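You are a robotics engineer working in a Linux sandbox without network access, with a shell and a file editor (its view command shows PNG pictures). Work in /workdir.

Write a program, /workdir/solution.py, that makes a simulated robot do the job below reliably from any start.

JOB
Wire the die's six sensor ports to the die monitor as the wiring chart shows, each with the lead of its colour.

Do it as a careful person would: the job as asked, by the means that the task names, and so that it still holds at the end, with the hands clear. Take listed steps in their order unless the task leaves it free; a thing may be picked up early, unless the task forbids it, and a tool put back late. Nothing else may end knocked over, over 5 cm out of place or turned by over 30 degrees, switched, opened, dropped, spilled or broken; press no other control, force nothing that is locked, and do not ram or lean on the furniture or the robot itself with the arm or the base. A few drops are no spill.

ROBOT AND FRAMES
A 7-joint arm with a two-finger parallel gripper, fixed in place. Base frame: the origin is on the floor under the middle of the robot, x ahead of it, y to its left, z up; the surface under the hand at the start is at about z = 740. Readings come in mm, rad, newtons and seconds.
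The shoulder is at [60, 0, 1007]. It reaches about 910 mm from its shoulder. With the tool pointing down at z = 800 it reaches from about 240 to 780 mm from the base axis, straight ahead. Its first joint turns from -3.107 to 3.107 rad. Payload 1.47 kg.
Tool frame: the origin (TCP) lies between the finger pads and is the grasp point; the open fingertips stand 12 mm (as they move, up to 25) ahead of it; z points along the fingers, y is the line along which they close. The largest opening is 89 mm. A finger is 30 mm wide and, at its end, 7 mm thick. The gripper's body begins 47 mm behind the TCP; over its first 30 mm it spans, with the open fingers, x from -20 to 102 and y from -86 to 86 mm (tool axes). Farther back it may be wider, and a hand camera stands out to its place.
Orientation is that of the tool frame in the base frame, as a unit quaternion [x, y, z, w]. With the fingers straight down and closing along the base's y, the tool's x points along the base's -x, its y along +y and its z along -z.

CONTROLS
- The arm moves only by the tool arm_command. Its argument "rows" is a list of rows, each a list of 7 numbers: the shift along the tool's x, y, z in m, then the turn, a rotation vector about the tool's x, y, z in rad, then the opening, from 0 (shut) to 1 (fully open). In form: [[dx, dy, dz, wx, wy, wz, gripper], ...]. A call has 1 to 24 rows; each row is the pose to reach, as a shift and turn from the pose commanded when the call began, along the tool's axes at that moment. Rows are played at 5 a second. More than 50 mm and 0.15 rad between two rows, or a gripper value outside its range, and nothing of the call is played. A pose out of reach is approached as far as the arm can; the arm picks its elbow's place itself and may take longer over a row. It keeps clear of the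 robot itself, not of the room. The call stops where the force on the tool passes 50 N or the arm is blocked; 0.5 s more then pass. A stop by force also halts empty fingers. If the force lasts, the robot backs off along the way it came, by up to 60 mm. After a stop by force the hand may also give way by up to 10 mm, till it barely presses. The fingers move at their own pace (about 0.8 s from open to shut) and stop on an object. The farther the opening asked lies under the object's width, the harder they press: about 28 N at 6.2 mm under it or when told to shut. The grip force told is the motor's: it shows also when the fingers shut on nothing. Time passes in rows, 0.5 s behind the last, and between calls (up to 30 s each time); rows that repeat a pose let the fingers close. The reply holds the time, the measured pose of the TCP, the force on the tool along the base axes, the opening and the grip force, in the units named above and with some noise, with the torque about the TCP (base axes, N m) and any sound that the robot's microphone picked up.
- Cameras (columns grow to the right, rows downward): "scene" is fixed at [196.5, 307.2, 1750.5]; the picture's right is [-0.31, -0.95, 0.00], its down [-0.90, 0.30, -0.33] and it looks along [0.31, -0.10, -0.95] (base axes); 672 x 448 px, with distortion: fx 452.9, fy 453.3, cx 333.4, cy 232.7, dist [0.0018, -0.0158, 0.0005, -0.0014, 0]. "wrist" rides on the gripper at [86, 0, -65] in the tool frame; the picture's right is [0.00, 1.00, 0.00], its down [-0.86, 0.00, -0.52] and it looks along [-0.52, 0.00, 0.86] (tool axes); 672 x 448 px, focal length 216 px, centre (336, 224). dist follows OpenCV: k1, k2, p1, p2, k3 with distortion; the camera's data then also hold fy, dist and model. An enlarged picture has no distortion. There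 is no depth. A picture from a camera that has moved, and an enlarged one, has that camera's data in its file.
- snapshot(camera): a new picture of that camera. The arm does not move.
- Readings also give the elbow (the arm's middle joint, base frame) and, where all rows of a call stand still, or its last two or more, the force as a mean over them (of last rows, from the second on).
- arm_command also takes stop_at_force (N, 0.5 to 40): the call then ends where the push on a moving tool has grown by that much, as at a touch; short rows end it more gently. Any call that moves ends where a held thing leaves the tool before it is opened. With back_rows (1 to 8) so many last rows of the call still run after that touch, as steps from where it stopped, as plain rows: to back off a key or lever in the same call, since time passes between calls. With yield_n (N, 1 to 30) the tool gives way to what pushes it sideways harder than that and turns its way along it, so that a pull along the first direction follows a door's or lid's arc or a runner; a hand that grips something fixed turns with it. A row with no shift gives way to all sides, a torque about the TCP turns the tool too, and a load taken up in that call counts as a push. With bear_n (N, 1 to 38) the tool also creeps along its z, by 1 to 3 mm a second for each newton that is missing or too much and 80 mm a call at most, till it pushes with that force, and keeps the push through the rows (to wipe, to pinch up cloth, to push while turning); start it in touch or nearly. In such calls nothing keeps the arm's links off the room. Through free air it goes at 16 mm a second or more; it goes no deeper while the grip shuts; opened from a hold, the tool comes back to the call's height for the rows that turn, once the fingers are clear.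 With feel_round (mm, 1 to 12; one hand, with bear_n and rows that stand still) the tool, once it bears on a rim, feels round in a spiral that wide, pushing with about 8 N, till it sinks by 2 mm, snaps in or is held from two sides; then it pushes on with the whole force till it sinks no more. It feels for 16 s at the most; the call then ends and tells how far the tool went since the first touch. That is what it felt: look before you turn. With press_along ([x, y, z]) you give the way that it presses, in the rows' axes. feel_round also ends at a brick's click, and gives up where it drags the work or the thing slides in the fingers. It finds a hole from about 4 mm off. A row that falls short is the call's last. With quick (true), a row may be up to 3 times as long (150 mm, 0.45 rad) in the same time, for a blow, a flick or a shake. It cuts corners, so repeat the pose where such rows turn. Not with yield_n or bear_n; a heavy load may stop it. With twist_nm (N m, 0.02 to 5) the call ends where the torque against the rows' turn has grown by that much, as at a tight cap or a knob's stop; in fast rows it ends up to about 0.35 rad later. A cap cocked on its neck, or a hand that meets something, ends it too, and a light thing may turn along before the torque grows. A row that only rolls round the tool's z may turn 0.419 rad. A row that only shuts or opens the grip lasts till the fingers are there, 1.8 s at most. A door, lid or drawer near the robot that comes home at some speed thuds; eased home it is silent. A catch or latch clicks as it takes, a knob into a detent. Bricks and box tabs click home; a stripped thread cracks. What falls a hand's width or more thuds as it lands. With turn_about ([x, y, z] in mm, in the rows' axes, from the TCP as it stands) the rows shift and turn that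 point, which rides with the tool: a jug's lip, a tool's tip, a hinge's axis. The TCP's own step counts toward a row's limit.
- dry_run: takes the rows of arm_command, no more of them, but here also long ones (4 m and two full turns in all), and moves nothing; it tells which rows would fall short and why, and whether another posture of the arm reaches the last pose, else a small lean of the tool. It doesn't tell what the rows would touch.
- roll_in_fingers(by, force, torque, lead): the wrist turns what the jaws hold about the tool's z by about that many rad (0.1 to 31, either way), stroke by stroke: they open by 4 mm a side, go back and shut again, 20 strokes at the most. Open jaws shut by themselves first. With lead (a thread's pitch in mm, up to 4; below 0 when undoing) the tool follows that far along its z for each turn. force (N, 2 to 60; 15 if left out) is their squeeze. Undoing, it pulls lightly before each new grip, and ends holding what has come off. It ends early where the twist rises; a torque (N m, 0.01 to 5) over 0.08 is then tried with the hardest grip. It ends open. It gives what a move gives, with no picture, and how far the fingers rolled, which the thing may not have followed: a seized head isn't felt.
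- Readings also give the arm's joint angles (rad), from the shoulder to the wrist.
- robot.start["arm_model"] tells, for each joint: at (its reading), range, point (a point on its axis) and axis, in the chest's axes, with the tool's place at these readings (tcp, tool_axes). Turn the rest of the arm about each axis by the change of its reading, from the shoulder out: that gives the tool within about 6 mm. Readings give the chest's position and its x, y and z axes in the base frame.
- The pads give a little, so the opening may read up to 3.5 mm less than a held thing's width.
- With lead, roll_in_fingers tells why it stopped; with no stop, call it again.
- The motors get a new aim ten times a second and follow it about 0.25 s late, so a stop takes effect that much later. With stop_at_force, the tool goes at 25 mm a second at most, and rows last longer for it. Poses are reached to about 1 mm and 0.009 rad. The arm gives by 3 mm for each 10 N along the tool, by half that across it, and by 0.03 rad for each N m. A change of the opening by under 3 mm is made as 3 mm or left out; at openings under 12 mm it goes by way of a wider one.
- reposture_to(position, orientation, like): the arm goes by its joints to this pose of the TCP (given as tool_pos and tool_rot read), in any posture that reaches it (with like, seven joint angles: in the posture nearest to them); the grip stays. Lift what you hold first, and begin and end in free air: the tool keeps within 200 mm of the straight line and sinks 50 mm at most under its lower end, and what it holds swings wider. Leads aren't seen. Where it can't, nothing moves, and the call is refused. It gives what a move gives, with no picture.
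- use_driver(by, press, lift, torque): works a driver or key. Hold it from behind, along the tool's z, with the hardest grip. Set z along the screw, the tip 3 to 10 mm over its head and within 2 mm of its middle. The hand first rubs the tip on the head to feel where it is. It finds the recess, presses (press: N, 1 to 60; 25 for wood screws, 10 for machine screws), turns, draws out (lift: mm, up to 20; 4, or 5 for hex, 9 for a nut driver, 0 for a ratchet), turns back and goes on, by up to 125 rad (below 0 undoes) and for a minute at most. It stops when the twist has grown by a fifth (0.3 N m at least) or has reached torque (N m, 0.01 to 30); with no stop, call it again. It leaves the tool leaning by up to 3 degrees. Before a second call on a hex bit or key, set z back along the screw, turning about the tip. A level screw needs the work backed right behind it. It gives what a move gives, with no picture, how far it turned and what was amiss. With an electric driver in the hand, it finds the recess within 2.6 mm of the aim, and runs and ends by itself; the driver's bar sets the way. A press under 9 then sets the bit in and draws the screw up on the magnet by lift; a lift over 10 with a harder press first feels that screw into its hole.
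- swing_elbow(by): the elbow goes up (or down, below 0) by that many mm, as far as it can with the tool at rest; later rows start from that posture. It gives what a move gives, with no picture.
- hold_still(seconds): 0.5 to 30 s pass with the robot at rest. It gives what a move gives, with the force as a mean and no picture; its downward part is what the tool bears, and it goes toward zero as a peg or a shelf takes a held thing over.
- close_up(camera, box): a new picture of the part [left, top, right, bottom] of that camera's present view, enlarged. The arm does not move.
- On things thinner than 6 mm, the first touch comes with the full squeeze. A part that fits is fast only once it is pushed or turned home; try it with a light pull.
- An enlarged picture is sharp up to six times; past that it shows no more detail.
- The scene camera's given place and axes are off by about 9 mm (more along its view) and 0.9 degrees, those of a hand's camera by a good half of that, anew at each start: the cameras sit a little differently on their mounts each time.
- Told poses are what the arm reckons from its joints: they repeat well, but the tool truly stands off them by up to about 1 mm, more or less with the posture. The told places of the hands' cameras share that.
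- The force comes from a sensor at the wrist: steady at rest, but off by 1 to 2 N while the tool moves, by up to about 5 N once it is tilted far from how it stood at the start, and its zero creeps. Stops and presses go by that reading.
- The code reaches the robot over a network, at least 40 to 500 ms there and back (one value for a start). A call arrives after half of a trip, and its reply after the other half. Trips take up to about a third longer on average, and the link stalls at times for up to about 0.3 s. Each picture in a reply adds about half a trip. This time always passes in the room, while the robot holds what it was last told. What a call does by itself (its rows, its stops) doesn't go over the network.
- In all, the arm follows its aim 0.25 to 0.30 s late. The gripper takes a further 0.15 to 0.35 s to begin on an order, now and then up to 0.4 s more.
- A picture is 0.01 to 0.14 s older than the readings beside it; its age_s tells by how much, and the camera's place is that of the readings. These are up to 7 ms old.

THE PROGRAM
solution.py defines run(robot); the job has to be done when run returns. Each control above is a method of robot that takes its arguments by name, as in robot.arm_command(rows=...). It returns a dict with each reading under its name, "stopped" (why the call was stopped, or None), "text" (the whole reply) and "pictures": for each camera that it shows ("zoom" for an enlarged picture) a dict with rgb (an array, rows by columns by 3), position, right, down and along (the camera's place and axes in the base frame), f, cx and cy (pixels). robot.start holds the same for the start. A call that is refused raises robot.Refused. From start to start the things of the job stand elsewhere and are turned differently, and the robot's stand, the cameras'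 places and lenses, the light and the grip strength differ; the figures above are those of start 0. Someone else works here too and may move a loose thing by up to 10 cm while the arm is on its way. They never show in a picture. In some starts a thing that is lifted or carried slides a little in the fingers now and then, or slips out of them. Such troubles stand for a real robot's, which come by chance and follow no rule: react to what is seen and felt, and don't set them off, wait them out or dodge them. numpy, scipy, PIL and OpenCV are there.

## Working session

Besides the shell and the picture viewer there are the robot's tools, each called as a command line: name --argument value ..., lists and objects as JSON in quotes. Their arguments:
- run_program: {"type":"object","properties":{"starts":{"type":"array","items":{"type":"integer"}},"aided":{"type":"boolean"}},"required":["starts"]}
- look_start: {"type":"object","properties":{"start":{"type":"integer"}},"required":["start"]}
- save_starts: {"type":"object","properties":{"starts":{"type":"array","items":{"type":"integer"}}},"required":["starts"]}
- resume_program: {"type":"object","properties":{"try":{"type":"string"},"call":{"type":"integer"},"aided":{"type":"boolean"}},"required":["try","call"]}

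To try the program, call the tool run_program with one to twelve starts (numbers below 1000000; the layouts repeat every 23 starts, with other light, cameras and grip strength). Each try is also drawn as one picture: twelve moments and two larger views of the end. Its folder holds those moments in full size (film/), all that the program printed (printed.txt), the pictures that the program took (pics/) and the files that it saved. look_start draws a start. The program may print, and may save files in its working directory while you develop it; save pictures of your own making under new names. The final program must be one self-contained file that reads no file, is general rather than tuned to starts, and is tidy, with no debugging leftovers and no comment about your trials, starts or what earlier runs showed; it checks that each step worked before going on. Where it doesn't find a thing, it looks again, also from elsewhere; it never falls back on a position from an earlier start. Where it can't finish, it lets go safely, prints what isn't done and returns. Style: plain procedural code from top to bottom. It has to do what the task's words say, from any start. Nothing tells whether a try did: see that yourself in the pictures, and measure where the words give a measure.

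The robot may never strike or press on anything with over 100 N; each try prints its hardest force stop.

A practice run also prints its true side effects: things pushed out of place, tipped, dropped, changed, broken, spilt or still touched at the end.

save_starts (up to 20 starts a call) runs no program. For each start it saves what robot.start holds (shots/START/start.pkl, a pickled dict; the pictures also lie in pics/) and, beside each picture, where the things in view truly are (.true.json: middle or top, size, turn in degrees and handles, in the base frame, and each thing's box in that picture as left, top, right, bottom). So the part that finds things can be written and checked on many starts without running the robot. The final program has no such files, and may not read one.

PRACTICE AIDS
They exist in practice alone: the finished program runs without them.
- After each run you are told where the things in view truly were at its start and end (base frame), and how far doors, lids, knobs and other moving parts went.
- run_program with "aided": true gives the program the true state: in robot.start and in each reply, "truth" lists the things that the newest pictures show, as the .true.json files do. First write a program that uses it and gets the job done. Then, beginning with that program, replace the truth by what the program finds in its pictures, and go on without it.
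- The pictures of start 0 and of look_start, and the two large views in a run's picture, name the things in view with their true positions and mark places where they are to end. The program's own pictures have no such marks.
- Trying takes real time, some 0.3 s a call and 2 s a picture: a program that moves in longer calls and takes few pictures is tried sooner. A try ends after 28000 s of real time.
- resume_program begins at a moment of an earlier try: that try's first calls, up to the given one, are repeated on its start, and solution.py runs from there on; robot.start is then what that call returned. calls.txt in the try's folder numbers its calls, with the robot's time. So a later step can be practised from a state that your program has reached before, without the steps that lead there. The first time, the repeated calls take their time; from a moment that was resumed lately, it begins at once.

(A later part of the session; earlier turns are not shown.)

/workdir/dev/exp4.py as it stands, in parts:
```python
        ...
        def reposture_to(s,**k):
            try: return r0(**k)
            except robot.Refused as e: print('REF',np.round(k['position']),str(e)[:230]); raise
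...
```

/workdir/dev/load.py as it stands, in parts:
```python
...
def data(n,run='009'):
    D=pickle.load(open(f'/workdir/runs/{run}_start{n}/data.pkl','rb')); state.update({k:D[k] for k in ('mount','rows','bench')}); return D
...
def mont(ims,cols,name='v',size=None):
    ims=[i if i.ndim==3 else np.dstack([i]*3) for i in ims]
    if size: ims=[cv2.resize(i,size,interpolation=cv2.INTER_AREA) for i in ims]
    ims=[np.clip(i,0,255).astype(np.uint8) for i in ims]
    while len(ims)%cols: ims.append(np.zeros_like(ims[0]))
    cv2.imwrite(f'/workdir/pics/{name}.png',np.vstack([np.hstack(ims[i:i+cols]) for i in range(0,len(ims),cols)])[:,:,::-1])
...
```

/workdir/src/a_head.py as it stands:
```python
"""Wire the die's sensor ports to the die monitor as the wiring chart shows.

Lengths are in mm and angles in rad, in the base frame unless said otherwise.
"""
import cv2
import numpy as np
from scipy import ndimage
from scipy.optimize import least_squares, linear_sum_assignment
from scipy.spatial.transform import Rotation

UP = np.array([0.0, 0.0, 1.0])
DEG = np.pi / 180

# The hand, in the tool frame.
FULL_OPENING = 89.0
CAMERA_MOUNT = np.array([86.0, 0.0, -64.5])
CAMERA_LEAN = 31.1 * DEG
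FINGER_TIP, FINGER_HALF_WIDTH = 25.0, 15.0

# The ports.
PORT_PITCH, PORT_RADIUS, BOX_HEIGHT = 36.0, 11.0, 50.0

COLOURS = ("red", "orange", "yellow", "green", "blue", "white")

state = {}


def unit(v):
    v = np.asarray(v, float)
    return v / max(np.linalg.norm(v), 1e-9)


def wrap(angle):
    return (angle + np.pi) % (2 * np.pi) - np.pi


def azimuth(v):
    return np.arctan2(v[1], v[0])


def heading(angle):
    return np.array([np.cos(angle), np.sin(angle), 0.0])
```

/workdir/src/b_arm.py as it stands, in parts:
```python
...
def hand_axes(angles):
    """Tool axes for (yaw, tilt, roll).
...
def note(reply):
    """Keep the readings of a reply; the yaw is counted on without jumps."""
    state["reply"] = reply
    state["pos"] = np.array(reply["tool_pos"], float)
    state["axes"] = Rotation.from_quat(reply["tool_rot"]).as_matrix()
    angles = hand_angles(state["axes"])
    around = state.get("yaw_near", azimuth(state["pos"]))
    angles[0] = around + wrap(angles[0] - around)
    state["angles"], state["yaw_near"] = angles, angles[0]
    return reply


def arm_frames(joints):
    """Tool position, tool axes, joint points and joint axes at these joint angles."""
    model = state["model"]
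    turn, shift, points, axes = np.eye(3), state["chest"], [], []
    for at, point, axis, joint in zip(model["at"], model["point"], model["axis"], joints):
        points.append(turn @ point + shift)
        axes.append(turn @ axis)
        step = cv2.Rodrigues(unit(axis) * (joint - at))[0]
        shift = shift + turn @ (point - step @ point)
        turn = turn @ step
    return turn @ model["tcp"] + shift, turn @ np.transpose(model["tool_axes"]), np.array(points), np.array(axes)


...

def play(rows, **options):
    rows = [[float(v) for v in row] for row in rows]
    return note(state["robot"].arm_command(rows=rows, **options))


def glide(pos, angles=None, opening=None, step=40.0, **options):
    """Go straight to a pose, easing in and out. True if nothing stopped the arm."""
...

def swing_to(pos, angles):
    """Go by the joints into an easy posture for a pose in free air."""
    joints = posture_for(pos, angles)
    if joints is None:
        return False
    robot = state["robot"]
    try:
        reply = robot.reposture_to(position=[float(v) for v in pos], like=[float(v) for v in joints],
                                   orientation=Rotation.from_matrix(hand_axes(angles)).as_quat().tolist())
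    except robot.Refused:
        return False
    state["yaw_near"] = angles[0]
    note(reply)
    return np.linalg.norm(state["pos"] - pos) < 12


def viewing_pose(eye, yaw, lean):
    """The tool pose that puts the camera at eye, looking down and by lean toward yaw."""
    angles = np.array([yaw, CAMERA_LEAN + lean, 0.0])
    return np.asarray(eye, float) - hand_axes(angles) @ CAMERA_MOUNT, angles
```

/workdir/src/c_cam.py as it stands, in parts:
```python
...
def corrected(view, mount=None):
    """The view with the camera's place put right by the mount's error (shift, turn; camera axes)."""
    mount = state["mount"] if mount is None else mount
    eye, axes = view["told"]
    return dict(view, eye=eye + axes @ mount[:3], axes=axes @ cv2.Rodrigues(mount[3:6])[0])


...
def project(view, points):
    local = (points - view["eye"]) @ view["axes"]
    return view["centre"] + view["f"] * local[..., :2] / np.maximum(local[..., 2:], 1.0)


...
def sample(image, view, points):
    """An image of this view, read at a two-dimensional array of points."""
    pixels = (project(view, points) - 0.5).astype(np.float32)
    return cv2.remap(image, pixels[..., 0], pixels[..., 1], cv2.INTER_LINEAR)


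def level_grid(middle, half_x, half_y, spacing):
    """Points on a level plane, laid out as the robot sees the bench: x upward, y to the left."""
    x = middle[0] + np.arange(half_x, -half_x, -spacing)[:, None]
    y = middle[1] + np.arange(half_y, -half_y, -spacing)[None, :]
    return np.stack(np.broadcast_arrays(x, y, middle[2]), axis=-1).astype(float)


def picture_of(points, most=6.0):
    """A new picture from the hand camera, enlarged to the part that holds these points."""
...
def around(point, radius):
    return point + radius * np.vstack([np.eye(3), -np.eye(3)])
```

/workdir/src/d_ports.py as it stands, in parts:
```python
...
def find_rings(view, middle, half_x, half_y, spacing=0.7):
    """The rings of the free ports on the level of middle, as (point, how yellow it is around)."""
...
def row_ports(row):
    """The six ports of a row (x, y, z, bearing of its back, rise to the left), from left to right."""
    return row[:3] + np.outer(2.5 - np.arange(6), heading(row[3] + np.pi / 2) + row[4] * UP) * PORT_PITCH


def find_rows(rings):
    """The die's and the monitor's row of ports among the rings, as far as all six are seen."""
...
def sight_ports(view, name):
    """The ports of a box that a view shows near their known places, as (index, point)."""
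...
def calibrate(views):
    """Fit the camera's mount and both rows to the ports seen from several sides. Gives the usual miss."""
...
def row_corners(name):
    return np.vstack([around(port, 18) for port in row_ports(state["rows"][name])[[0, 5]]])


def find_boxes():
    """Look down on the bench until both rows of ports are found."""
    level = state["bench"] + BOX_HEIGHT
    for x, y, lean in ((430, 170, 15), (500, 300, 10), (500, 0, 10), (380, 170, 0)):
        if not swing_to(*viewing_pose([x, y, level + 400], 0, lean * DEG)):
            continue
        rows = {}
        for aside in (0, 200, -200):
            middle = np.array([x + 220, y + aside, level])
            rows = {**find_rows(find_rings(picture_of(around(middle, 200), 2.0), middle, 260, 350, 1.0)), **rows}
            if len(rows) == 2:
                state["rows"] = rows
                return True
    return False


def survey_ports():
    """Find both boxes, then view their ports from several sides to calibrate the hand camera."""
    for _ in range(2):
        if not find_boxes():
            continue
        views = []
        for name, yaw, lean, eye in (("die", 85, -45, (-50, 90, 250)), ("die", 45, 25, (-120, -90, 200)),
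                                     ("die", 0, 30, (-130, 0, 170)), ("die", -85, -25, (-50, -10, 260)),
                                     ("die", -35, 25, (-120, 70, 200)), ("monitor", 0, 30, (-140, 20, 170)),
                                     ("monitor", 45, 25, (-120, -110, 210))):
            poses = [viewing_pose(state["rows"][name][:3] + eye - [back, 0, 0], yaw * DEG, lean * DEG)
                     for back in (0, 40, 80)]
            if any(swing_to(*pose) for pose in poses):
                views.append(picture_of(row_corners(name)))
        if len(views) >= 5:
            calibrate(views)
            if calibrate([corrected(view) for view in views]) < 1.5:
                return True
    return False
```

```bash
cd /workdir && cat > src/e_plugs.py <<'E'
# ---------------------------------------------------------------- finding plugs
# A plug is a dict of its colour, its pin's tip and the axis that points out of the pin.

def balance(views):
    """Take the colour of the bench, which fills most of these views, for grey."""
    pixels = np.vstack([view["rgb"][::4, ::4].reshape(-1, 3) for view in views]) + 4.0
    state["grey"] = np.median(pixels / pixels[:, 1:2], axis=0).astype(np.float32)


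def likeness(rgb, colour):
    """How much each pixel has the colour: 0 to 1, or for white a level that counts only against its surroundings."""
    rgb = cv2.GaussianBlur(rgb.astype(np.float32), (0, 0), 0.7) / state["grey"]
    hue, saturation, value = cv2.split(cv2.cvtColor(rgb, cv2.COLOR_RGB2HSV))
    saturation = saturation * value / (value + 8)
    if colour == "white":
        warmth = np.clip((rgb[..., 0] - rgb[..., 2]) / (value + 8), -0.08, 0.06)
        return 1.2 * np.log(value + 8) + 6 * warmth - 5 * np.clip(saturation - 0.14, 0, 0.3)
    middle, spread = HUES[colour]
    off = np.abs((hue - middle + 180) % 360 - 180)
    return np.clip((saturation - 0.1) / 0.4, 0, 1) * np.clip((spread - off) / 4, 0, 1)


def colour_map(rgb, colour):
    """Where a level picture of 1 mm a pixel shows a lead's colour, from 0 to 1."""
    level = likeness(rgb, colour)
    if colour != "white":
        return level
    ground = np.maximum(level, likeness(np.dstack([rgb.min(axis=2)] * 3), colour))
    ground = cv2.medianBlur(np.clip(ground * 35, 0, 255).astype(np.uint8), 51) / np.float32(35)
    return np.clip((level - ground - 0.12) / 0.3, 0, 1)


def plug_pattern():
    """Points (along the axis from the body's middle, across) and weights that tell a lying plug from the rest."""
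    parts = (((-10, 10), (-4, 0, 4), 0.7), ((-34, -16), (0,), 0.4), ((-34, -22), (-8, 8), -0.3),
             ((-10, 10), (-14, 14), -0.4), ((20, 32), (-3, 3), -0.4))
    points = [[(a, b) for a in np.linspace(*along, 6) for b in across] for along, across, _ in parts]
    return np.vstack(points), np.concatenate([[part[2] / len(p)] * len(p) for part, p in zip(parts, points)])


def spot_plugs(shown, grid, colour):
    """The plugs in a colour map over a level grid, the likeliest first."""
    thick = cv2.GaussianBlur(shown, (0, 0), 4.5)
    pattern, weights = plug_pattern()
    turns = np.arange(0, 2 * np.pi, 7.5 * DEG)
    turned = (pattern @ [1, 1j]) * np.exp(1j * turns)[:, None]
    shifts = (np.arange(-6, 7, 2)[:, None] + 1j * np.arange(-4, 5, 2)).ravel() * np.exp(1j * turns)[:, None]
    found = []
    for i, j in np.argwhere((thick == ndimage.maximum_filter(thick, 21)) & (thick > 0.5)):
        if any(np.linalg.norm(grid[i, j] - body_of(plug)) < 12 for plug in found):
            continue
        offsets = shifts[:, :, None] + turned[:, None]
        scores = ndimage.map_coordinates(shown, [i - offsets.real, j - offsets.imag], order=1) @ weights
        k, m = np.unravel_index(scores.argmax(), scores.shape)
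        if scores[k, m] > 0.55:
            axis = heading(turns[k])
            tip = grid[i, j] + [shifts[k, m].real, shifts[k, m].imag, 0] + BODY_MIDDLE * axis
            found.append({"colour": colour, "tip": tip, "axis": axis, "score": scores[k, m]})
    found.sort(key=lambda plug: -plug["score"])
    return [plug for k, plug in enumerate(found)
            if all(np.linalg.norm(body_of(plug) - body_of(other)) > 14 for other in found[:k])]


def body_of(plug):
    return plug["tip"] - BODY_MIDDLE * plug["axis"]


def plug_outline(tip, axis, eye):
    """Points on the outline of a plug's coloured body as seen from eye, and the way outward at each."""
    aside = np.cross(axis, eye - tip)
    graze = np.arccos(min(PLUG_RADIUS / np.linalg.norm(aside), 1))
    aside = unit(aside)
    facing = np.cross(aside, axis)
    rear = 0.5 + np.clip((tip - BODY_END * axis - eye) @ axis / 25, -1, 1) / 2
    sides = np.linspace(BODY_START + 2.5, BODY_END - 2.5, 6)
    back = np.r_[sides, sides, [BODY_START] * 7, [BODY_END] * 4]
    turn = np.r_[[graze] * 6, [-graze] * 6, np.linspace(-0.9, 0.9, 7),
                 np.array([0.85, 1.05, -0.85, -1.05]) * (1 - 2 * round(rear)) + np.pi * round(rear)]
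    radial = np.outer(np.cos(turn), facing) + np.outer(np.sin(turn), aside)
    radius = PLUG_RADIUS - np.r_[[0] * 12, [0.3] * 7, [0.6] * 4]
    outward = np.vstack([radial[:12], [axis] * 7, [-axis] * 4])
    return tip - np.outer(back, axis) + radial * radius[:, None], outward


def fit_outline(views, colour, place, spread, reaches=(5.0, 3.0, 1.5)):
    """Fit a plug's outline to the edges of its colour in the views.

    place(x) gives the plug's tip and axis for the unknowns x, whose likely size is spread.
    Gives the tip, the axis and the share of the outline that lies on an edge.
    """
    levels = [likeness(view["rgb"], colour) for view in views]
    guess = np.zeros(len(spread))
    for reach in reaches:
        edges = []
        for view, level in zip(views, levels):
            points, outward = plug_outline(*place(guess), view["eye"])
            pixels = project(view, points)
            normals = project(view, points + outward) - pixels
            normals /= np.linalg.norm(normals, axis=1, keepdims=True) + 1e-9
            scale = view["f"] / ((points[0] - view["eye"]) @ view["axes"][:, 2])
            spacing = max(0.12, 0.4 / scale)
            steps = np.arange(-reach - 1, reach + 1, spacing)
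            lines = pixels[:, None] + normals[:, None] * steps[:, None] * scale - 0.5
            profiles = ndimage.map_coordinates(level, [lines[..., 1], lines[..., 0]], order=1, mode="nearest")
            drops = -ndimage.gaussian_filter1d(profiles, 2.5, axis=1, order=1) * 6.3
            best = (drops * np.exp(-0.5 * (steps / reach) ** 2)).argmax(axis=1)
            weights = np.clip(drops[np.arange(len(best)), best] / 0.2 - 0.25, 0, 1) * min(1.0, scale / 3)
            edges.append((view, pixels + normals * steps[best, None] * scale, normals / scale, weights))

        def gaps(x):
            return [((project(view, plug_outline(*place(x), view["eye"])[0]) - pixels) * normals).sum(axis=1)
                    for view, pixels, normals, _ in edges]

        def misses(x):
            return np.concatenate([*(gap * edge[3] for gap, edge in zip(gaps(x), edges)), 0.3 * x / spread])

        guess = least_squares(misses, guess, loss="cauchy", f_scale=0.2 * reach, x_scale=spread, max_nfev=15).x
    _, _, normals, weights = edges[-1]
    fitting = (np.abs(gaps(guess)[-1]) < 0.5 + 0.5 * np.linalg.norm(normals, axis=1)) & (weights > 0.3 * weights.max())
    return *place(guess), fitting.mean()


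def fit_lying(views, plug, rise=0.3):
    """A plug on the bench, placed exactly; rise is how far it may be from lying flat."""
    middle, bearing, pitch = body_of(plug), azimuth(plug["axis"]), np.arcsin(plug["axis"][2])

    def place(x):
        axis = heading(bearing + x[3]) * np.cos(pitch + x[4]) + UP * np.sin(pitch + x[4])
        return middle + x[:3] + BODY_MIDDLE * axis, axis

    tip, axis, share = fit_outline(views, plug["colour"], place, np.array([8, 8, rise, 0.3, rise / 60]))
    return dict(plug, tip=tip, axis=axis, share=share)


E
python3 - <<'E'
s=open('/workdir/src/a_head.py').read()
s=s.replace('''COLOURS = ("red", "orange", "yellow", "green", "blue", "white")
''','''# A plug, measured back from the tip of its pin.
PLUG_RADIUS, BODY_START, BODY_MIDDLE, BODY_END = 7.5, 21.0, 34.0, 47.0

# The leads' colours, as hue and its spread in degrees.
HUES = {"red": (0, 14), "orange": (22, 12), "yellow": (47, 14), "green": (140, 28), "blue": (223, 16)}
COLOURS = (*HUES, "white")
''')
open('/workdir/src/a_head.py','w').write(s)
E
cat >> dev/load.py <<'E'
def true_plugs(D):
    out=[]
    for t in D['truth']:
        if not t['name'].endswith('plug'): continue
        c=np.array(t['centre']); lead=[l for l in D['truth'] if l['name']==t['name'].replace('plug','lead')][0]
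        y=t['yaw']*DEG; d=np.array([-np.sin(y),np.cos(y),0]); d*=np.sign(d@(c-np.array(lead['centre'])))
        out.append((t['name'].split()[0],c,d))
    return out
E
cat > /tmp/a.py <<'E'
exec(open('/workdir/dev/load.py').read())
import time
ims=[];E=[]
for n in [0,2,3,4,5,6,7,8,9,10,11]:
    D=data(n,'012'); balance(D['over']); t0=time.time()
    mid=np.mean([r[:3] for r in state['rows'].values()],axis=0)
    g=level_grid([mid[0]-170,mid[1],state['bench']+7.5],230,540,1.0)
    tops=[sample(v['rgb'],v,g) for v in D['over']]
    top=np.where((g[...,1]<mid[1])[...,None],*tops)
    T=true_plugs(D); out=[]
    for c in COLOURS:
        m=colour_map(top,c); P=spot_plugs(m,g,c); out.append(c[0]+':'+','.join('%.2f'%p['score'] for p in P))
        if c=='white' and n in (0,5,10,11): ims.append(m*255)
        for p in P[:2]:
            v=D['over'][int(p['tip'][1]>mid[1])]
            q=fit_lying([v],p)
            for cc,C,d in T:
                if cc==c and np.linalg.norm(C-body_of(p))<30:
                    e=[]
                    for r in (p,q):
                        o=r['tip']-28*r['axis']-C; e+=[o@d,o@np.cross(UP,d),wrap(azimuth(r['axis'])-azimuth(d))/DEG]
                    E.append(e+[q['share']])
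                    if np.abs(e[3:5]).max()>3 or abs(e[5])>6: print('   ',c,C,np.round(E[-1],1))
    print(n,out,round(time.time()-t0,1))
E=np.array(E); print(len(E),E.mean(0),E.std(0))
mont(ims,2,size=(810,345))
E
python3 /tmp/a.py
```

```text
0 ['r:1.10,1.10', 'o:1.10,1.10,0.79,0.78,0.77', 'y:1.10,1.10,0.91,0.88,0.77,0.76,0.75,0.75,0.73,0.73,0.72,0.71,0.63', 'g:1.08,1.00,0.66,0.59,0.57', 'b:1.10,1.10', 'w:1.10,1.10,1.00,0.99,0.96,0.96,0.94,0.90,0.89,0.86,0.85,0.84,0.84,0.82,0.81,0.80,0.78,0.76,0.75,0.73,0.72,0.70,0.69,0.68,0.63,0.60,0.58,0.57,0.55'] 0.7
    red [516. 379. 747.] [ 2.6 -1.5  1.   4.3 -1.   3.   1. ]
    yellow [450. 341. 748.] [  3.6  -4.7 -17.    3.1  -1.9 -10.8   1. ]
    white [425. 412. 747.] [ 4.7 -1.3  3.   3.5 -1.   1.2  1. ]
    white [463. -87. 747.] [ 1.7  4.2  3.5 -1.2  3.5  0.1  0.9]
2 ['r:1.10,1.10', 'o:1.10,1.10', 'y:1.10,1.10,0.90,0.85,0.76,0.75,0.75,0.73,0.73,0.72,0.72,0.71,0.70,0.68,0.55', 'g:1.09,1.06,0.61,0.56', 'b:1.10,1.10', 'w:1.10,1.09,0.85,0.78,0.74,0.70,0.70,0.70,0.65'] 0.6
3 ['r:1.10,1.10', 'o:1.10,1.10', 'y:1.10,1.10,0.92,0.91,0.86,0.79,0.78,0.76,0.74,0.74,0.73,0.73,0.71', 'g:1.09,1.06,0.66,0.58,0.58,0.55', 'b:1.10,1.10', 'w:1.10,1.10,1.06,0.75,0.74,0.73,0.70,0.70,0.68,0.68,0.67,0.58'] 0.6
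    red [546. 559. 747.] [-3.1  5.4  0.5 -4.2  5.6  5.3  1. ]
    yellow [382. 489. 747.] [-1.3  1.9 -1.  -1.4  4.   1.8  1. ]
    green [469. 587. 747.] [-2.5  6.8  2.  -3.9  5.3  2.3  0.9]
    blue [276. -15. 747.] [ 2.2 -3.9 -2.   3.1 -1.2  1.7  1. ]
    blue [253. 488. 747.] [-1.2  1.9 -3.  -0.7  3.9 -0.3  1. ]
    white [426. 589. 747.] [ 1.   4.   2.5 -3.4  3.7  0.4  1. ]
4 ['r:1.10,1.10', 'o:1.10,1.10,0.78,0.76,0.75,0.73', 'y:1.10,1.10,0.99,0.91,0.87,0.81,0.79,0.79,0.78,0.77,0.76,0.75,0.72,0.71,0.70,0.68', 'g:1.10,1.06,0.68,0.63,0.57', 'b:1.10,1.10', 'w:1.10,1.10,0.90,0.87,0.75,0.74,0.72,0.71,0.71,0.71,0.69,0.68,0.62,0.56'] 0.6
    yellow [337. 489. 747.] [1.1 4.4 6.  0.  2.6 6.3 1. ]
5 ['r:1.10,1.10', 'o:1.10,1.10', 'y:1.10,1.10,1.03,0.90,0.81,0.75,0.74,0.74,0.73,0.72,0.72,0.71,0.71', 'g:1.07,1.03,0.81,0.68', 'b:1.10,1.10', 'w:1.10,1.10,0.83,0.74,0.74,0.72,0.70,0.64,0.58,0.56,0.55'] 0.6
    red [550. 499. 747.] [-2.4 -5.9 -9.  -0.5 -3.1  0.7  1. ]
    yellow [489. 644. 747.] [ 1.  -6.3 -5.   0.2 -3.1  2.2  1. ]
    green [318. 577. 747.] [ 4.8 -3.8 -2.5 -0.2 -3.3  0.3  1. ]
    blue [316. 499. 747.] [-0.4 -3.2  1.  -0.1 -3.6 -0.7  1. ]
6 ['r:1.10,1.10', 'o:1.10,1.10,0.74', 'y:1.10,1.10,0.89,0.88,0.80,0.79,0.77,0.77,0.75,0.74,0.69,0.69,0.69,0.68', 'g:1.08,1.05,0.70,0.66,0.62', 'b:1.10,1.10', 'w:1.10,1.10,0.94,0.89,0.84,0.81,0.78,0.72,0.72,0.71,0.71,0.70,0.69,0.58'] 0.6
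7 ['r:1.10,1.10', 'o:1.10,1.10,0.77,0.74', 'y:1.10,1.10,0.95,0.89,0.80,0.73,0.65,0.63,0.61,0.61,0.55,0.55', 'g:1.08,1.07,0.77,0.73,0.64,0.60', 'b:1.10,1.10', 'w:1.08,1.04,0.76,0.71,0.69,0.67,0.55'] 0.8
    red [ 559. -119.  747.] [ 0.1 -7.1  2.   0.2 -7.4 -2.7  1. ]
    yellow [486. -92. 747.] [-2.1 -8.1  0.  -1.2 -6.8 -2.5  1. ]
    green [450. -83. 747.] [-3.2 -6.  -1.  -1.1 -5.9 -3.5  1. ]
    blue [367. 420. 747.] [ 2.1 -0.9  0.   3.5 -0.4 -0.1  1. ]
    blue [364. -84. 747.] [-1.  -6.1  1.  -1.5 -6.5 -0.3  1. ]
    white [538.  50. 747.] [ 0.  -4.1  2.   0.3 -4.8 -3.2  0.9]
8 ['r:1.10,1.10', 'o:1.10,1.10', 'y:1.10,1.10,0.89,0.82,0.80,0.78,0.77,0.76,0.76,0.76,0.74,0.71,0.70,0.69', 'g:1.09,1.07,0.70,0.63,0.60', 'b:1.10,1.10', 'w:1.10,1.09,1.01,0.91,0.91,0.77,0.74,0.71,0.67,0.67,0.67,0.65,0.61,0.61,0.59,0.57'] 0.6
    red [617. -55. 747.] [-2.5  2.9  0.5 -0.2  4.6 -0.3  1. ]
    yellow [ 651. -239.  747.] [ 3.5  5.5 -3.   2.5  7.  -4.4  1. ]
    green [ 421. -139.  747.] [ 4.8  3.7 -1.5  4.   3.9  0.6  1. ]
    blue [400. -64. 747.] [2.1 4.7 2.  3.1 4.4 1.  1. ]
    white [ 585. -125.  747.] [ 4.2  4.7  0.   1.3  6.1 -0.5  1. ]
9 ['r:1.10,1.10,0.73', 'o:1.10,1.10,0.78', 'y:1.10,1.10,0.90,0.88,0.79,0.76,0.75,0.75,0.74,0.73,0.72,0.71,0.69,0.68', 'g:1.07,1.05,0.77,0.70,0.64,0.61,0.55', 'b:1.10,1.10', 'w:1.09,1.07,0.99,0.71,0.67,0.66,0.62,0.61,0.58'] 0.6
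10 ['r:1.10,1.10', 'o:1.10,1.10', 'y:1.10,1.10,0.90,0.88,0.78,0.78,0.75,0.75,0.75,0.75,0.74,0.55,0.55', 'g:1.08,1.06,0.72,0.65,0.65,0.56', 'b:1.10,1.10', 'w:1.10,1.10,0.95,0.80,0.77,0.76,0.74,0.72,0.70,0.70,0.68,0.66,0.65,0.65,0.61,0.56'] 0.6
    red [ 510. -192.  747.] [-0.2  2.7  0.   0.1  3.8 -3.3  1. ]
    yellow [471. 502. 747.] [1.  4.4 3.  0.9 3.1 4.5 1. ]
    white [528. -73. 747.] [ 2.9  3.6 -2.  -0.1  3.2 -1.5  1. ]
11 ['r:1.10,1.10', 'o:1.10,1.10,0.76', 'y:1.10,1.10,0.90,0.87,0.82,0.81,0.79,0.78,0.75,0.75,0.74,0.74,0.73,0.73,0.73,0.70', 'g:1.09,1.05,0.67,0.63,0.57', 'b:1.10,1.10', 'w:1.10,1.09,0.95,0.75,0.70,0.68,0.67,0.66,0.65,0.56,0.56'] 0.6
110 [ 0.83  0.1  -0.24  0.53  0.55  0.15  0.99] [2.2  2.95 3.36 1.62 2.48 2.47 0.03]
```

View /workdir/pics/v.png

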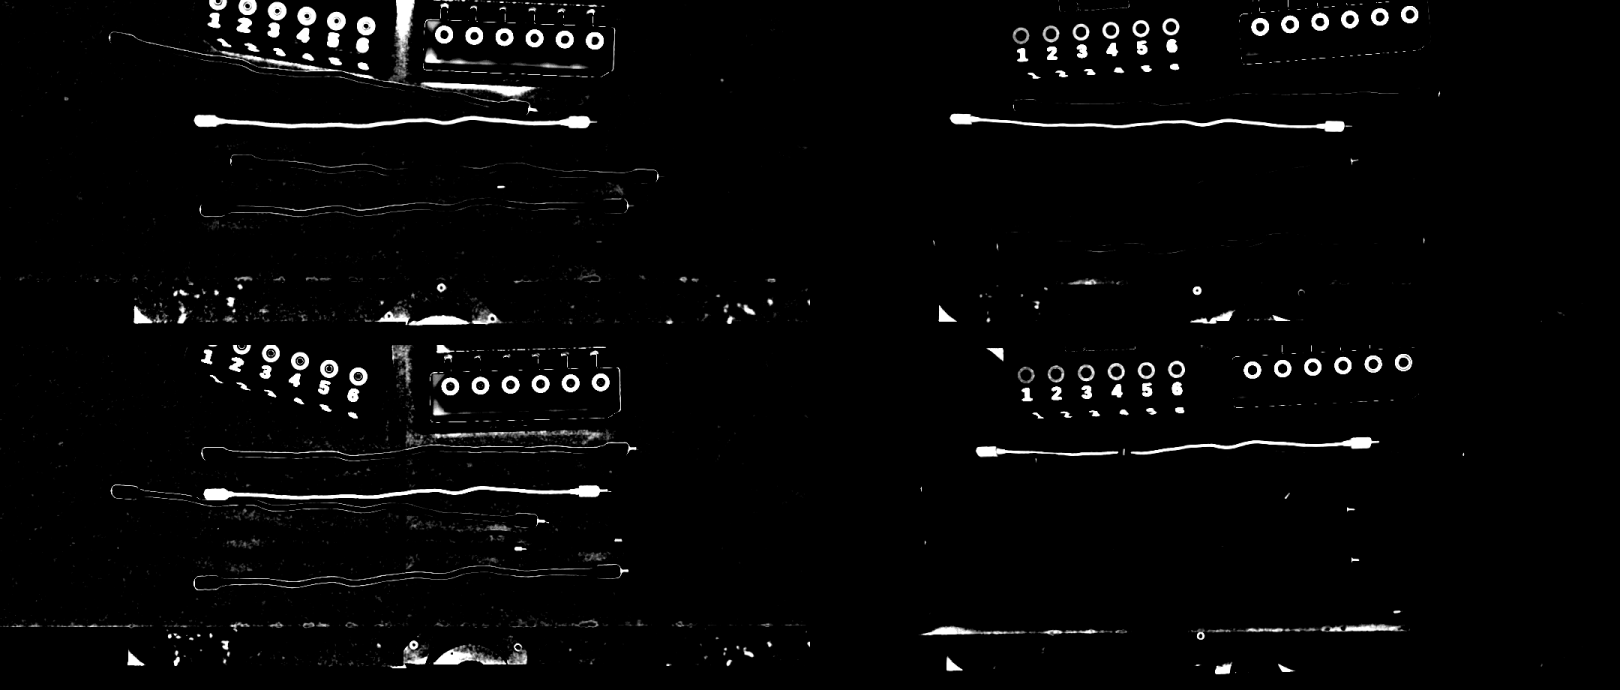

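```bash
cd /workdir && cat > /tmp/a.py <<'E'
exec(open('/workdir/dev/load.py').read())
for n in (0,11):
    for run in ('009','012'):
        D=data(n,run); print(n,run,D['mount'][:3],D['mount'][3:]/DEG)
for n in (8,9,4,5):
    D=data(n,'012')
    tr=json.load(open(f'/workdir/shots/{n}/pics/'+sorted(f for f in os.listdir(f'/workdir/shots/{n}/pics') if 'true' in f)[0]))
    print(n,{k:v*[1,1,1,57.3,180] for k,v in state['rows'].items()})
    for v in D['views']:
        v=corrected(v)
        for name in state['rows']:
            s=sight_ports(v,name)
            if s:
                P=row_ports(state['rows'][name]); e=np.array([p-P[i] for i,p in s]); print('  ',name,[i for i,_ in s],e[:,0],e[:,1])
print(sorted(os.listdir('/workdir/runs/012_start8/pics'))[:6]); print(open('/workdir/runs/012_start8/pics/'+[f for f in sorted(os.listdir('/workdir/runs/012_start8/pics')) if f.endswith('json')][3]).read()[:900])
E
python3 /tmp/a.py
```

```text
0 009 [-0.63  1.23  3.45] [-0.14 -0.11  0.22]
0 012 [-0.56  0.96  3.15] [-0.19  0.01 -0.11]
11 009 [3.03 4.07 4.  ] [ 0.01 -0.11 -0.79]
11 012 [2.21 4.03 3.68] [ 0.04  0.08 -0.84]
8 {'die': array([650.54,  43.79, 789.48, -14.34,   0.93]), 'monitor': array([657.28, 318.47, 789.16,   8.18,   1.46])}
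   die [np.int64(1), np.int64(2), np.int64(3), np.int64(4), np.int64(5)] [0.09 0.07 0.08 0.07 0.04] [ 0.16  0.11  0.03 -0.08 -0.21]
   die [np.int64(0), np.int64(1), np.int64(2), np.int64(3), np.int64(4), np.int64(5)] [-0.05 -0.03 -0.06 -0.08 -0.08 -0.06] [ 0.71  0.53  0.35  0.22  0.07 -0.03]
   die [np.int64(0), np.int64(1), np.int64(2), np.int64(3), np.int64(4), np.int64(5)] [ 0.15 -0.04 -0.23 -0.35 -0.51 -0.58] [ 0.16  0.04 -0.02  0.06  0.17  0.43]
   die [np.int64(0), np.int64(1), np.int64(2), np.int64(3), np.int64(4), np.int64(5)] [0.39 0.3  0.23 0.17 0.12 0.04] [0.1  0.06 0.03 0.05 0.13 0.27]
   die [np.int64(0), np.int64(1), np.int64(2), np.int64(3), np.int64(4), np.int64(5)] [ 0.61  0.35  0.1  -0.13 -0.31 -0.28] [-0.63 -0.64 -0.56 -0.33 -0.09  0.56]
   monitor [np.int64(5), np.int64(4), np.int64(3), np.int64(2), np.int64(1), np.int64(0)] [-1.1  -0.64 -0.33 -0.01  0.31  0.56] [ 0.55  0.21 -0.04 -0.12 -0.07  0.13]
   monitor [np.int64(5), np.int64(4), np.int64(3), np.int64(2), np.int64(1), np.int64(0)] [-0.14  0.04  0.14  0.19  0.3   0.36] [0.06 0.1  0.15 0.28 0.44 0.64]
9 {'die': array([694.41, -12.78, 789.45,   5.5 ,  -1.64]), 'monitor': array([700.94, 268.31, 789.55,   0.17,  -1.75])}
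   die [np.int64(5), np.int64(4), np.int64(3), np.int64(2), np.int64(1)] [ 0.08  0.05  0.02 -0.02 -0.03] [-0.34 -0.26 -0.18 -0.05  0.08]
   die [np.int64(5), np.int64(4), np.int64(3), np.int64(2), np.int64(1), np.int64(0)] [ 0.3   0.18  0.11 -0.   -0.05 -0.1 ] [ 0.02 -0.02 -0.07 -0.26 -0.47 -0.77]
   die [np.int64(5), np.int64(4), np.int64(3), np.int64(2), np.int64(1), np.int64(0)] [ 1.12  0.77  0.45  0.17 -0.09 -0.35] [-0.47 -0.13  0.06  0.   -0.21 -0.67]
   die [np.int64(5), np.int64(4), np.int64(3), np.int64(2), np.int64(1), np.int64(0)] [ 0.24  0.06 -0.1  -0.26 -0.36 -0.5 ] [-0.49 -0.24 -0.06  0.03 -0.   -0.2 ]
   die [np.int64(5), np.int64(4), np.int64(3), np.int64(2), np.int64(1), np.int64(0)] [ 0.44  0.12 -0.16 -0.42 -0.66 -0.6 ] [-0.53 -0.    0.34  0.48  0.47  0.03]
   monitor [np.int64(5), np.int64(3), np.int64(4), np.int64(2), np.int64(0), np.int64(1)] [ 1.18  0.45  0.79  0.12 -0.57 -0.25] [-0.64  0.04 -0.23  0.13 -0.26  0.03]
   monitor [np.int64(3), np.int64(4), np.int64(5), np.int64(0), np.int64(1), np.int64(2)] [-0.17 -0.06  0.09 -0.61 -0.45 -0.31] [-0.17 -0.04 -0.01 -0.91 -0.58 -0.31]
4 {'die': array([552.85,  93.9 , 789.9 ,   0.11,  -0.53]), 'monitor': array([551.48, 361.52, 790.91,   5.6 ,  -0.36])}
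   die [np.int64(3), np.int64(4), np.int64(5), np.int64(1), np.int64(2)] [-0.16 -0.08  0.03 -0.38 -0.29] [-0.07 -0.23 -0.59 -0.05  0.02]
   die [np.int64(4), np.int64(5), np.int64(2), np.int64(3), np.int64(0), np.int64(1)] [1.78 2.02 1.29 1.54 0.87 1.11] [-0.01 -0.36  0.3   0.22  0.12  0.26]
   die [np.int64(5), np.int64(0), np.int64(1), np.int64(2), np.int64(3), np.int64(4)] [-1.04 -1.43 -1.34 -1.29 -1.21 -1.15] [ 0.85 -0.31  0.01  0.28  0.56  0.73]
   die [np.int64(0), np.int64(1), np.int64(2), np.int64(3), np.int64(4), np.int64(5)] [ 0.09  0.06  0.02 -0.03 -0.06 -0.09] [-0.29 -0.16 -0.21 -0.24 -0.15  0.03]
   monitor [np.int64(5), np.int64(4), np.int64(3), np.int64(2), np.int64(1), np.int64(0)] [ 0.06  0.09  0.05 -0.03 -0.04 -0.13] [ 0.02  0.05  0.02 -0.   -0.08 -0.2 ]
5 {'die': array([601.65, -16.03, 789.59,   4.72,  -0.2 ]), 'monitor': array([589.22, 270.4 , 789.71,   3.41,  -0.18])}
   die [np.int64(5), np.int64(4), np.int64(3), np.int64(2), np.int64(1)] [0.05 0.03 0.03 0.02 0.01] [-0.1  -0.05 -0.02 -0.02 -0.01]
   die [np.int64(5), np.int64(4), np.int64(3), np.int64(2), np.int64(1), np.int64(0)] [ 0.16  0.06  0.04  0.   -0.05 -0.1 ] [ 0.14  0.11  0.14  0.1   0.05 -0.03]
   die [np.int64(5), np.int64(4), np.int64(3), np.int64(2), np.int64(1), np.int64(0)] [-0.06 -0.08 -0.09 -0.11 -0.13 -0.16] [-0.07 -0.12 -0.11 -0.1  -0.11 -0.13]
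   die [np.int64(5), np.int64(4), np.int64(3), np.int64(2), np.int64(1), np.int64(0)] [0.04 0.02 0.03 0.07 0.09 0.05] [-0.01 -0.03 -0.03 -0.02 -0.01  0.03]
   monitor [np.int64(5), np.int64(4), np.int64(3), np.int64(2), np.int64(1), np.int64(0)] [-0.05 -0.04 -0.04 -0.03 -0.04 -0.04] [ 0.01 -0.02 -0.07 -0.06 -0.13 -0.18]
   monitor [np.int64(5), np.int64(4), np.int64(3), np.int64(2), np.int64(1), np.int64(0)] [ 0.16  0.11  0.06  0.03 -0.01 -0.09] [ 0.12  0.1   0.1   0.08  0.   -0.09]
['000_scene.json', '000_scene.png', '000_wrist.json', '000_wrist.png', '002_zoom.json', '002_zoom.png']
{"position": [603.4, 134.3, 1039.4], "right": [0.9962, -0.0871, 0.0008], "down": [-0.0619, -0.7015, 0.71], "along": [-0.0612, -0.7073, -0.7042], "f": 494.7, "cx": 190.9, "cy": 512.0, "age_s": 0.125}
```

```bash
cd /workdir && cat > /tmp/a.py <<'E'
exec(open('/workdir/dev/load.py').read())
for n in (8,9,4,2,6,5):
    D=data(n,'012'); names=list(state['rows']); seen=[]
    for v in D['views']:
        v=corrected(v)
        for k,name in enumerate(names):
            s=sight_ports(v,name)
            if len(s)>=2: seen.append((v,k,[i for i,_ in s],project(v,np.array([p for _,p in s]))))
    print(n,state['mount'][:3],state['mount'][3:]/DEG, D['camera'][2]['f'],D['camera'][2]['centre'])
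    for mode in ('plain','f','fc'):
        def misses(g):
            parts=[g[:3]*.05,g[3:6]*20,g[16:17]*(1 if 'f' in mode else 1e4),g[17:]*(1 if 'c' in mode else 1e4)]
            for v,k,ind,px in seen:
                P=row_ports(g[6+5*k:11+5*k])[ind]; sc=np.linalg.norm(P-v['eye'],axis=1,keepdims=True)/v['f']
                w=corrected(v,g[:6]); w['centre']=w['centre']+g[17:]*w['f']; w['f']=w['f']*(1+g[16])
                parts.append(((project(w,P)-px)*sc).ravel())
            return np.concatenate(parts)
        fit=least_squares(misses,np.concatenate([state['mount'],*state['rows'].values(),[0,0,0]]),x_scale='jac')
        x=fit.x; print('  ',mode,x[:3],x[3:6]/DEG,x[6:11]*[1,1,1,57.3,180],x[11:16]*[1,1,1,57.3,180],x[16:]*100,np.std(fit.fun[9:]).round(3))
E
python3 /tmp/a.py; cat shots/9/pics/*wrist.json
```

```text
8 [-5.11  0.79 -7.36] [-0.52 -0.02  1.38] 216.4 [336. 224.]
   plain [-5.27  0.42 -7.54] [-0.61  0.01  1.42] [650.54  43.79 789.55 -14.37   0.93] [657.29 318.48 789.18   8.14   1.41] [-0. -0.  0.] 0.219
   f [-5.27  0.4  -7.4 ] [-0.61  0.01  1.42] [650.54  43.79 789.55 -14.37   0.94] [657.29 318.47 789.19   8.14   1.44] [-0.07 -0.    0.  ] 0.219
   fc [-5.49  0.72 -8.72] [-0.65 -0.35  1.35] [650.53  43.71 789.56 -14.28   1.26] [657.41 318.45 789.1    8.21   1.74] [ 0.43 -0.79  0.21] 0.209
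9 [-0.44  1.54  3.32] [ 0.24 -0.14 -0.52] 216.4 [336. 224.]
   plain [-0.36  1.8   3.46] [ 0.3  -0.15 -0.54] [694.4  -12.78 789.4    5.52  -1.7 ] [700.93 268.31 789.52   0.2   -1.71] [-0.  0.  0.] 0.202
   f [-0.21  1.46  5.45] [ 0.22 -0.19 -0.54] [694.42 -12.79 789.45   5.55  -1.43] [700.86 268.28 789.68   0.28  -1.3 ] [-1.01  0.    0.  ] 0.19
   fc [-0.08  2.26  3.7 ] [ 0.17  0.02 -0.5 ] [694.43 -12.74 789.39   5.49  -1.62] [700.77 268.31 789.76   0.17  -1.72] [-0.26  0.46  0.42] 0.182
4 [-2.89 -5.01 -5.11] [-0.88 -0.39 -0.01] 216.4 [336. 224.]
   plain [-2.73 -7.31 -5.9 ] [-1.39 -0.46  0.07] [552.81  93.94 790.29   0.06  -0.92] [551.27 361.48 791.1    5.56  -1.17] [ 0.  0. -0.] 0.568
   f [ -2.4   -7.57 -11.41] [-1.4  -0.52  0.07] [552.68  93.98 790.43  -0.09  -2.15] [551.51 361.72 790.31   5.46  -2.18] [ 2.59  0.   -0.  ] 0.54
   fc [-2.01 -8.99 -6.67] [-0.86  1.02  0.29] [552.75  94.39 790.13  -0.46  -3.81] [550.74 361.76 790.79   5.15  -3.92] [ 1.07  3.18 -1.56] 0.479
2 [-4.92 -0.75  4.23] [-0.25 -0.08 -0.3 ] 216.4 [336. 224.]
   plain [-4.95 -0.87  4.17] [-0.28 -0.07 -0.32] [578.06  -9.58 789.26   3.47  -0.35] [587.07 264.73 789.61  -1.68   0.56] [-0. -0.  0.] 0.238
   f [-4.92 -1.07  6.23] [-0.35 -0.08 -0.32] [578.1   -9.61 789.26   3.52   0.09] [587.   264.71 789.76  -1.6    0.96] [-1.05 -0.    0.  ] 0.226
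   fc [-4.92 -0.42  4.34] [-0.51 -0.32 -0.34] [578.06  -9.67 789.32   3.57   0.38] [587.05 264.68 789.77  -1.6    1.06] [-0.35 -0.46  0.58] 0.217
6 [-1.09  2.69  0.83] [ 0.57 -0.23  0.23] 216.4 [336. 224.]
   plain [-0.87  3.44  1.22] [ 0.75 -0.28  0.23] [612.43 151.73 792.18  -2.22  -0.2 ] [622.03 433.33 789.06   2.92   1.24] [-0.  0.  0.] 0.154
   f [-1.05  3.44  4.18] [ 0.74 -0.25  0.23] [612.5  151.72 792.09  -2.15   0.39] [621.91 433.2  789.44   2.98   1.82] [-1.42  0.    0.  ] 0.123
   fc [-1.05  3.65  3.74] [ 0.71 -0.26  0.23] [612.5  151.71 792.09  -2.15   0.44] [621.9  433.19 789.48   2.96   1.74] [-1.25 -0.02  0.13] 0.123
5 [-4.66  1.81 -3.25] [-0.4   0.2   0.26] 216.4 [336. 224.]
   plain [-5.17  1.62 -3.32] [-0.44  0.3   0.28] [601.67 -16.   789.59   4.73  -0.25] [589.26 270.44 789.7    3.36  -0.42] [ 0. -0. -0.] 0.056
   f [-5.18  1.66 -3.71] [-0.43  0.31  0.28] [601.66 -16.   789.6    4.72  -0.32] [589.27 270.44 789.67   3.34  -0.49] [ 0.19 -0.   -0.  ] 0.054
   fc [-5.19  1.63 -3.66] [-0.43  0.3   0.28] [601.66 -16.   789.6    4.72  -0.32] [589.28 270.44 789.67   3.35  -0.48] [ 0.17 -0.01 -0.01] 0.054
{"position": [346.9, -123.0, 1120.2], "right": [-0.002, 1.0, -0.0032], "down": [0.856, 0.0033, 0.5171], "along": [0.5171, -0.0017, -0.856], "f": 216.4, "cx": 336.0, "cy": 224.0, "age_s": 0.103}
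```

```bash
cd /workdir && python3 - <<'E'
s=open('src/b_arm.py').read()
a=s.index('def arm_frames('); b=s.index('def play(')
s=s[:a]+'''def tool_pose(joints):
    """The tool's position and axes at these joint angles."""
    model = state["model"]
    turn, shift = np.eye(3), state["chest"]
    for at, point, axis, joint in zip(model["at"], model["point"], model["axis"], joints):
        step = cv2.Rodrigues(unit(axis) * (joint - at))[0]
        shift = shift + turn @ (point - step @ point)
        turn = turn @ step
    return turn @ model["tcp"] + shift, turn @ model["tool_axes"].T


def posture_for(pos, angles):
    """Joint angles that reach a pose with the elbow up and bent and the wrist not flipped; None if there are none."""
    low, high = state["model"]["range"].T + [[0.02], [-0.02]]
    low[3], low[4], high[4] = 0.62, -1.7, 1.7
    bearing, goal = outward(pos), hand_axes(angles)
    easy = np.clip([bearing, 0.3, 0, 2.0, 0, 0.9 - 1.5 * max(angles[1], 0), bearing - angles[0]], low + 0.1, high - 0.1)

    def misses(joints):
        at, axes = tool_pose(joints)
        return np.r_[(at - pos) / 5, cv2.Rodrigues(goal @ axes.T)[0].ravel() * 60, joints[2] * 0.8, joints[4] * 0.5]

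    fit = least_squares(misses, easy, bounds=(low, high), max_nfev=40, ftol=1e-3)
    return fit.x if np.linalg.norm(fit.fun[:6]) < 0.3 else None


'''+s[b:]
a=s.index('def swing_to('); b=s.index('def viewing_pose(')
s=s[:a]+'''def hop(pos, angles, joints):
    """Go by the joints to a pose in free air, or straight where the arm finds no such way."""
    robot = state["robot"]
    try:
        reply = robot.reposture_to(position=[float(v) for v in pos], like=[float(v) for v in joints],
                                   orientation=Rotation.from_matrix(hand_axes(angles)).as_quat().tolist())
    except robot.Refused:
        return glide(pos, angles)
    state["yaw_near"] = angles[0]
    note(reply)
    return np.linalg.norm(state["pos"] - pos) < 12


def swing_to(pos, angles):
    """Go to a pose in free air. The wrist passes its straight position in the arm's plane, so that it doesn't flip."""
    joints = posture_for(pos, angles)
    if joints is None:
        return False
    low, high = sorted([state["angles"][1], angles[1]])
    if low < 15 * DEG and high > 42 * DEG:
        middle = (state["pos"] + pos) / 2 + 20 * UP
        between = np.array([outward(middle), 28 * DEG, 0])
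        passing = posture_for(middle, between)
        if passing is not None and not hop(middle, between, passing):
            return False
    return hop(pos, angles, joints)


def settle():
    return note(state["robot"].hold_still(seconds=0.5))


'''+s[b:]
s=s.replace('azimuth(state["pos"]))\n    angles[0]','outward(state["pos"]))\n    angles[0]')
s=s.replace('''    """The tool pose that puts the camera at eye, looking down and by lean toward yaw."""
    angles = np.array([yaw, CAMERA_LEAN + lean, 0.0])''','''    """The tool pose that puts the camera at eye, looking down and by lean toward yaw, counted from outward."""
    angles = np.array([outward(eye) + yaw, CAMERA_LEAN + lean, 0.0])''')
open('src/b_arm.py','w').write(s)
s=open('src/a_head.py').read()
s=s.replace('''# The hand, in the tool''','''SHOULDER = np.array([60.0, 0.0, 1007.0])

# The hand, in the tool''')
s=s.rstrip('\n')+'''


def outward(point):
    """The bearing of a point from the arm's shoulder."""
    return azimuth(point - SHOULDER)


'''
open('src/a_head.py','w').write(s)

s=open('src/d_ports.py').read()
a=s.index('def find_boxes():')
s=s[:a]+'''def find_boxes():
    """Look down on the bench until both rows of ports are found. Gives the views that showed them."""
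    level = state["bench"] + BOX_HEIGHT
    for x, y, lean in ((430, 120, 10), (500, 250, 5), (500, 0, 5), (380, 170, 0)):
        if not swing_to(*viewing_pose(np.array([x, y, level + 400]), 0, lean * DEG)):
            continue
        rows, views = {}, []
        for aside in (50, 250, -150):
            middle = np.array([x + 220, y + aside, level])
            views.append(picture_of(around(middle, 200), 2.0))
            rows = {**find_rows(find_rings(views[-1], middle, 260, 350, 1.0)), **rows}
            if len(rows) == 2:
                state["rows"] = rows
                return views
    return []


def survey_ports():
    """Find both boxes, then view their ports from several sides to calibrate the hand camera."""
    for _ in range(2):
        views = find_boxes()
        if not views:
            continue
        for name, yaw, lean, eye in (("die", 80, -45, (-50, 120, 250)), ("die", -90, -45, (-50, -120, 250)),
                                     ("die", 0, -25, (-30, 0, 230)), ("die", 0, 28, (-110, 0, 180)),
                                     ("monitor", 0, 28, (-110, -40, 180)), ("monitor", 0, -5, (-110, -120, 230)),
                                     ("monitor", -80, -35, (-90, -100, 240))):
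            poses = [viewing_pose(state["rows"][name][:3] + eye + [shift, 0, 0], yaw * DEG, lean * DEG)
                     for shift in (0, -50, 50, -100)]
            if any(swing_to(*pose) for pose in poses):
                views.append(picture_of(row_corners(name)))
        if len(views) >= 5:
            calibrate(views)
            if calibrate([corrected(view) for view in views]) < 1.5:
                return True
    return False


'''
s=s.replace("around(port, 18)","around(port, 28)")
open('src/d_ports.py','w').write(s)
E
cat > /tmp/a.py <<'E'
exec(open('/workdir/dev/load.py').read())
import time
t=time.time();k=0
for P in ([535,0],[535,250],[535,450],[725,-120],[725,200],[725,480],[640,520]):
    P=np.r_[P,790.]; b=outward(P)
    for back,h,tilt,dy in ((180,80,-10,0),(130,90,28,0),(85,110,65,0),(22,40,65,0),(22,40,65,-.5*(P[1]>300))):
        q=posture_for(P-heading(b)*back+h*UP,np.array([b+dy,tilt*DEG,0])); k+=1
        print(P[:2],back,tilt,dy,q)
print((time.time()-t)/k)
for yaw in (90,-90,0,-45,175,-130):
  print(yaw)
  for y in (-250,-100,0,200,450,600,680):
    print('  ',y,''.join('#' if posture_for(np.array([x,y,770.]),np.array([outward(np.array([x,y,0]))+wrap(yaw*DEG-outward(np.array([x,y,0]))),-25*DEG,0])) is not None else '.' for x in range(220,780,20)))
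E
python3 /tmp/a.py
```

```text
[535.   0.] 180 -10 0 [-0.01 -0.32  0.01  2.63  0.    1.   -0.  ]
[535.   0.] 130 28 0 [ 0.   -0.56 -0.    3.03 -0.    0.18  0.  ]
[535.   0.] 85 65 0 [-0.02  0.19  0.02  3.1   0.   -1.28 -0.  ]
[535.   0.] 22 65 0 [ 0.    0.61  0.    2.79  0.   -1.4   0.  ]
[535.   0.] 22 65 -0.0 [ 0.    0.61  0.    2.79  0.   -1.4   0.  ]
[535. 250.] 180 -10 0 [ 0.48 -0.1   0.    2.43  0.    0.99  0.  ]
[535. 250.] 130 28 0 [ 0.48 -0.28  0.    2.83 -0.    0.1   0.  ]
[535. 250.] 85 65 0 [ 0.48  0.25  0.    2.91  0.   -1.14  0.  ]
[535. 250.] 22 65 0 [ 0.48  0.63  0.    2.61  0.   -1.23  0.  ]
[535. 250.] 22 65 -0.0 [ 0.48  0.63  0.    2.61  0.   -1.23  0.  ]
[535. 450.] 180 -10 0 [0.76 0.26 0.   1.98 0.   1.08 0.  ]
[535. 450.] 130 28 0 [ 0.76  0.09 -0.    2.43 -0.    0.14  0.  ]
[535. 450.] 85 65 0 [ 0.76  0.42  0.    2.52  0.   -0.92  0.  ]
[535. 450.] 22 65 0 [ 0.76  0.74 -0.    2.21  0.   -0.95  0.  ]
[535. 450.] 22 65 -0.5 [ 1.05  0.84  0.04  1.94  1.   -0.94 -0.35]
[ 725. -120.] 180 -10 0 [-0.18  0.32  0.    1.89 -0.    1.11  0.  ]
[ 725. -120.] 130 28 0 [-0.18  0.15 -0.    2.35  0.    0.16  0.  ]
[ 725. -120.] 85 65 0 [-0.18  0.45  0.    2.44 -0.   -0.88  0.  ]
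[ 725. -120.] 22 65 0 [-0.18  0.77  0.    2.13  0.   -0.9  -0.  ]
[ 725. -120.] 22 65 -0.0 [-0.18  0.77  0.    2.13  0.   -0.9  -0.  ]
[725. 200.] 180 -10 0 [0.29 0.38 0.   1.8  0.   1.13 0.  ]
[725. 200.] 130 28 0 [ 0.29  0.2  -0.    2.28  0.    0.18 -0.  ]
[725. 200.] 85 65 0 [ 0.29  0.48  0.    2.37  0.   -0.85  0.  ]
[725. 200.] 22 65 0 [ 0.29  0.8  -0.    2.06  0.   -0.85  0.  ]
[725. 200.] 22 65 -0.0 [ 0.29  0.8  -0.    2.06  0.   -0.85  0.  ]
[725. 480.] 180 -10 0 [ 0.63  0.87 -0.    1.    0.    1.44  0.  ]
[725. 480.] 130 28 0 [ 0.63  0.55 -0.    1.74  0.    0.36  0.  ]
[725. 480.] 85 65 0 [ 0.63  0.74 -0.    1.86 -0.   -0.59  0.  ]
[725. 480.] 22 65 0 [ 0.63  1.07 -0.    1.46 -0.   -0.52  0.  ]
[725. 480.] 22 65 -0.5 [ 1.35  1.37 -1.06  1.41  0.06 -0.06  1.18]
[640. 520.] 180 -10 0 [0.73 0.68 0.   1.34 0.   1.3  0.  ]
[640. 520.] 130 28 0 [ 0.73  0.43 -0.    1.93 -0.    0.29  0.  ]
[640. 520.] 85 65 0 [ 0.73  0.65 -0.    2.04 -0.   -0.68  0.  ]
[640. 520.] 22 65 0 [ 0.74  0.97 -0.02  1.68 -0.01 -0.64  0.03]
[640. 520.] 22 65 -0.5 [ 1.58  1.34 -1.03  1.62  0.39 -0.16  0.87]
0.019256523677280972
90
   -250 ############################
   -100 ..##########################
   0 ############################
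   200 #########################...
   450 ###############.............
   600 ............................
   680 ............................
-90
   -250 ########################....
   -100 ###########################.
   0 ############################
   200 ############################
   450 ########################....
   600 ###################.........
   680 ##############..............
0
   -250 #####################.......
   -100 #######################.....
   0 #######################.....
   200 ######################......
   450 ###############.............
   600 #######.....................
   680 ............................
-45
   -250 #####################.......
   -100 ########################....
   0 #########################...
   200 ########################....
   450 ####################........
   600 ##############..............
   680 ########....................
175
   -250 ############################
   -100 .......##.##################
   0 .....###.###################
   200 ############################
   450 #########################...
   600 #################...........
   680 ########....................
-130
   -250 ############################
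   -100 ############################
   0 ....########################
   200 ####.#....##################
   450 ##########################..
   600 ####################........
   680 ###############.............
```

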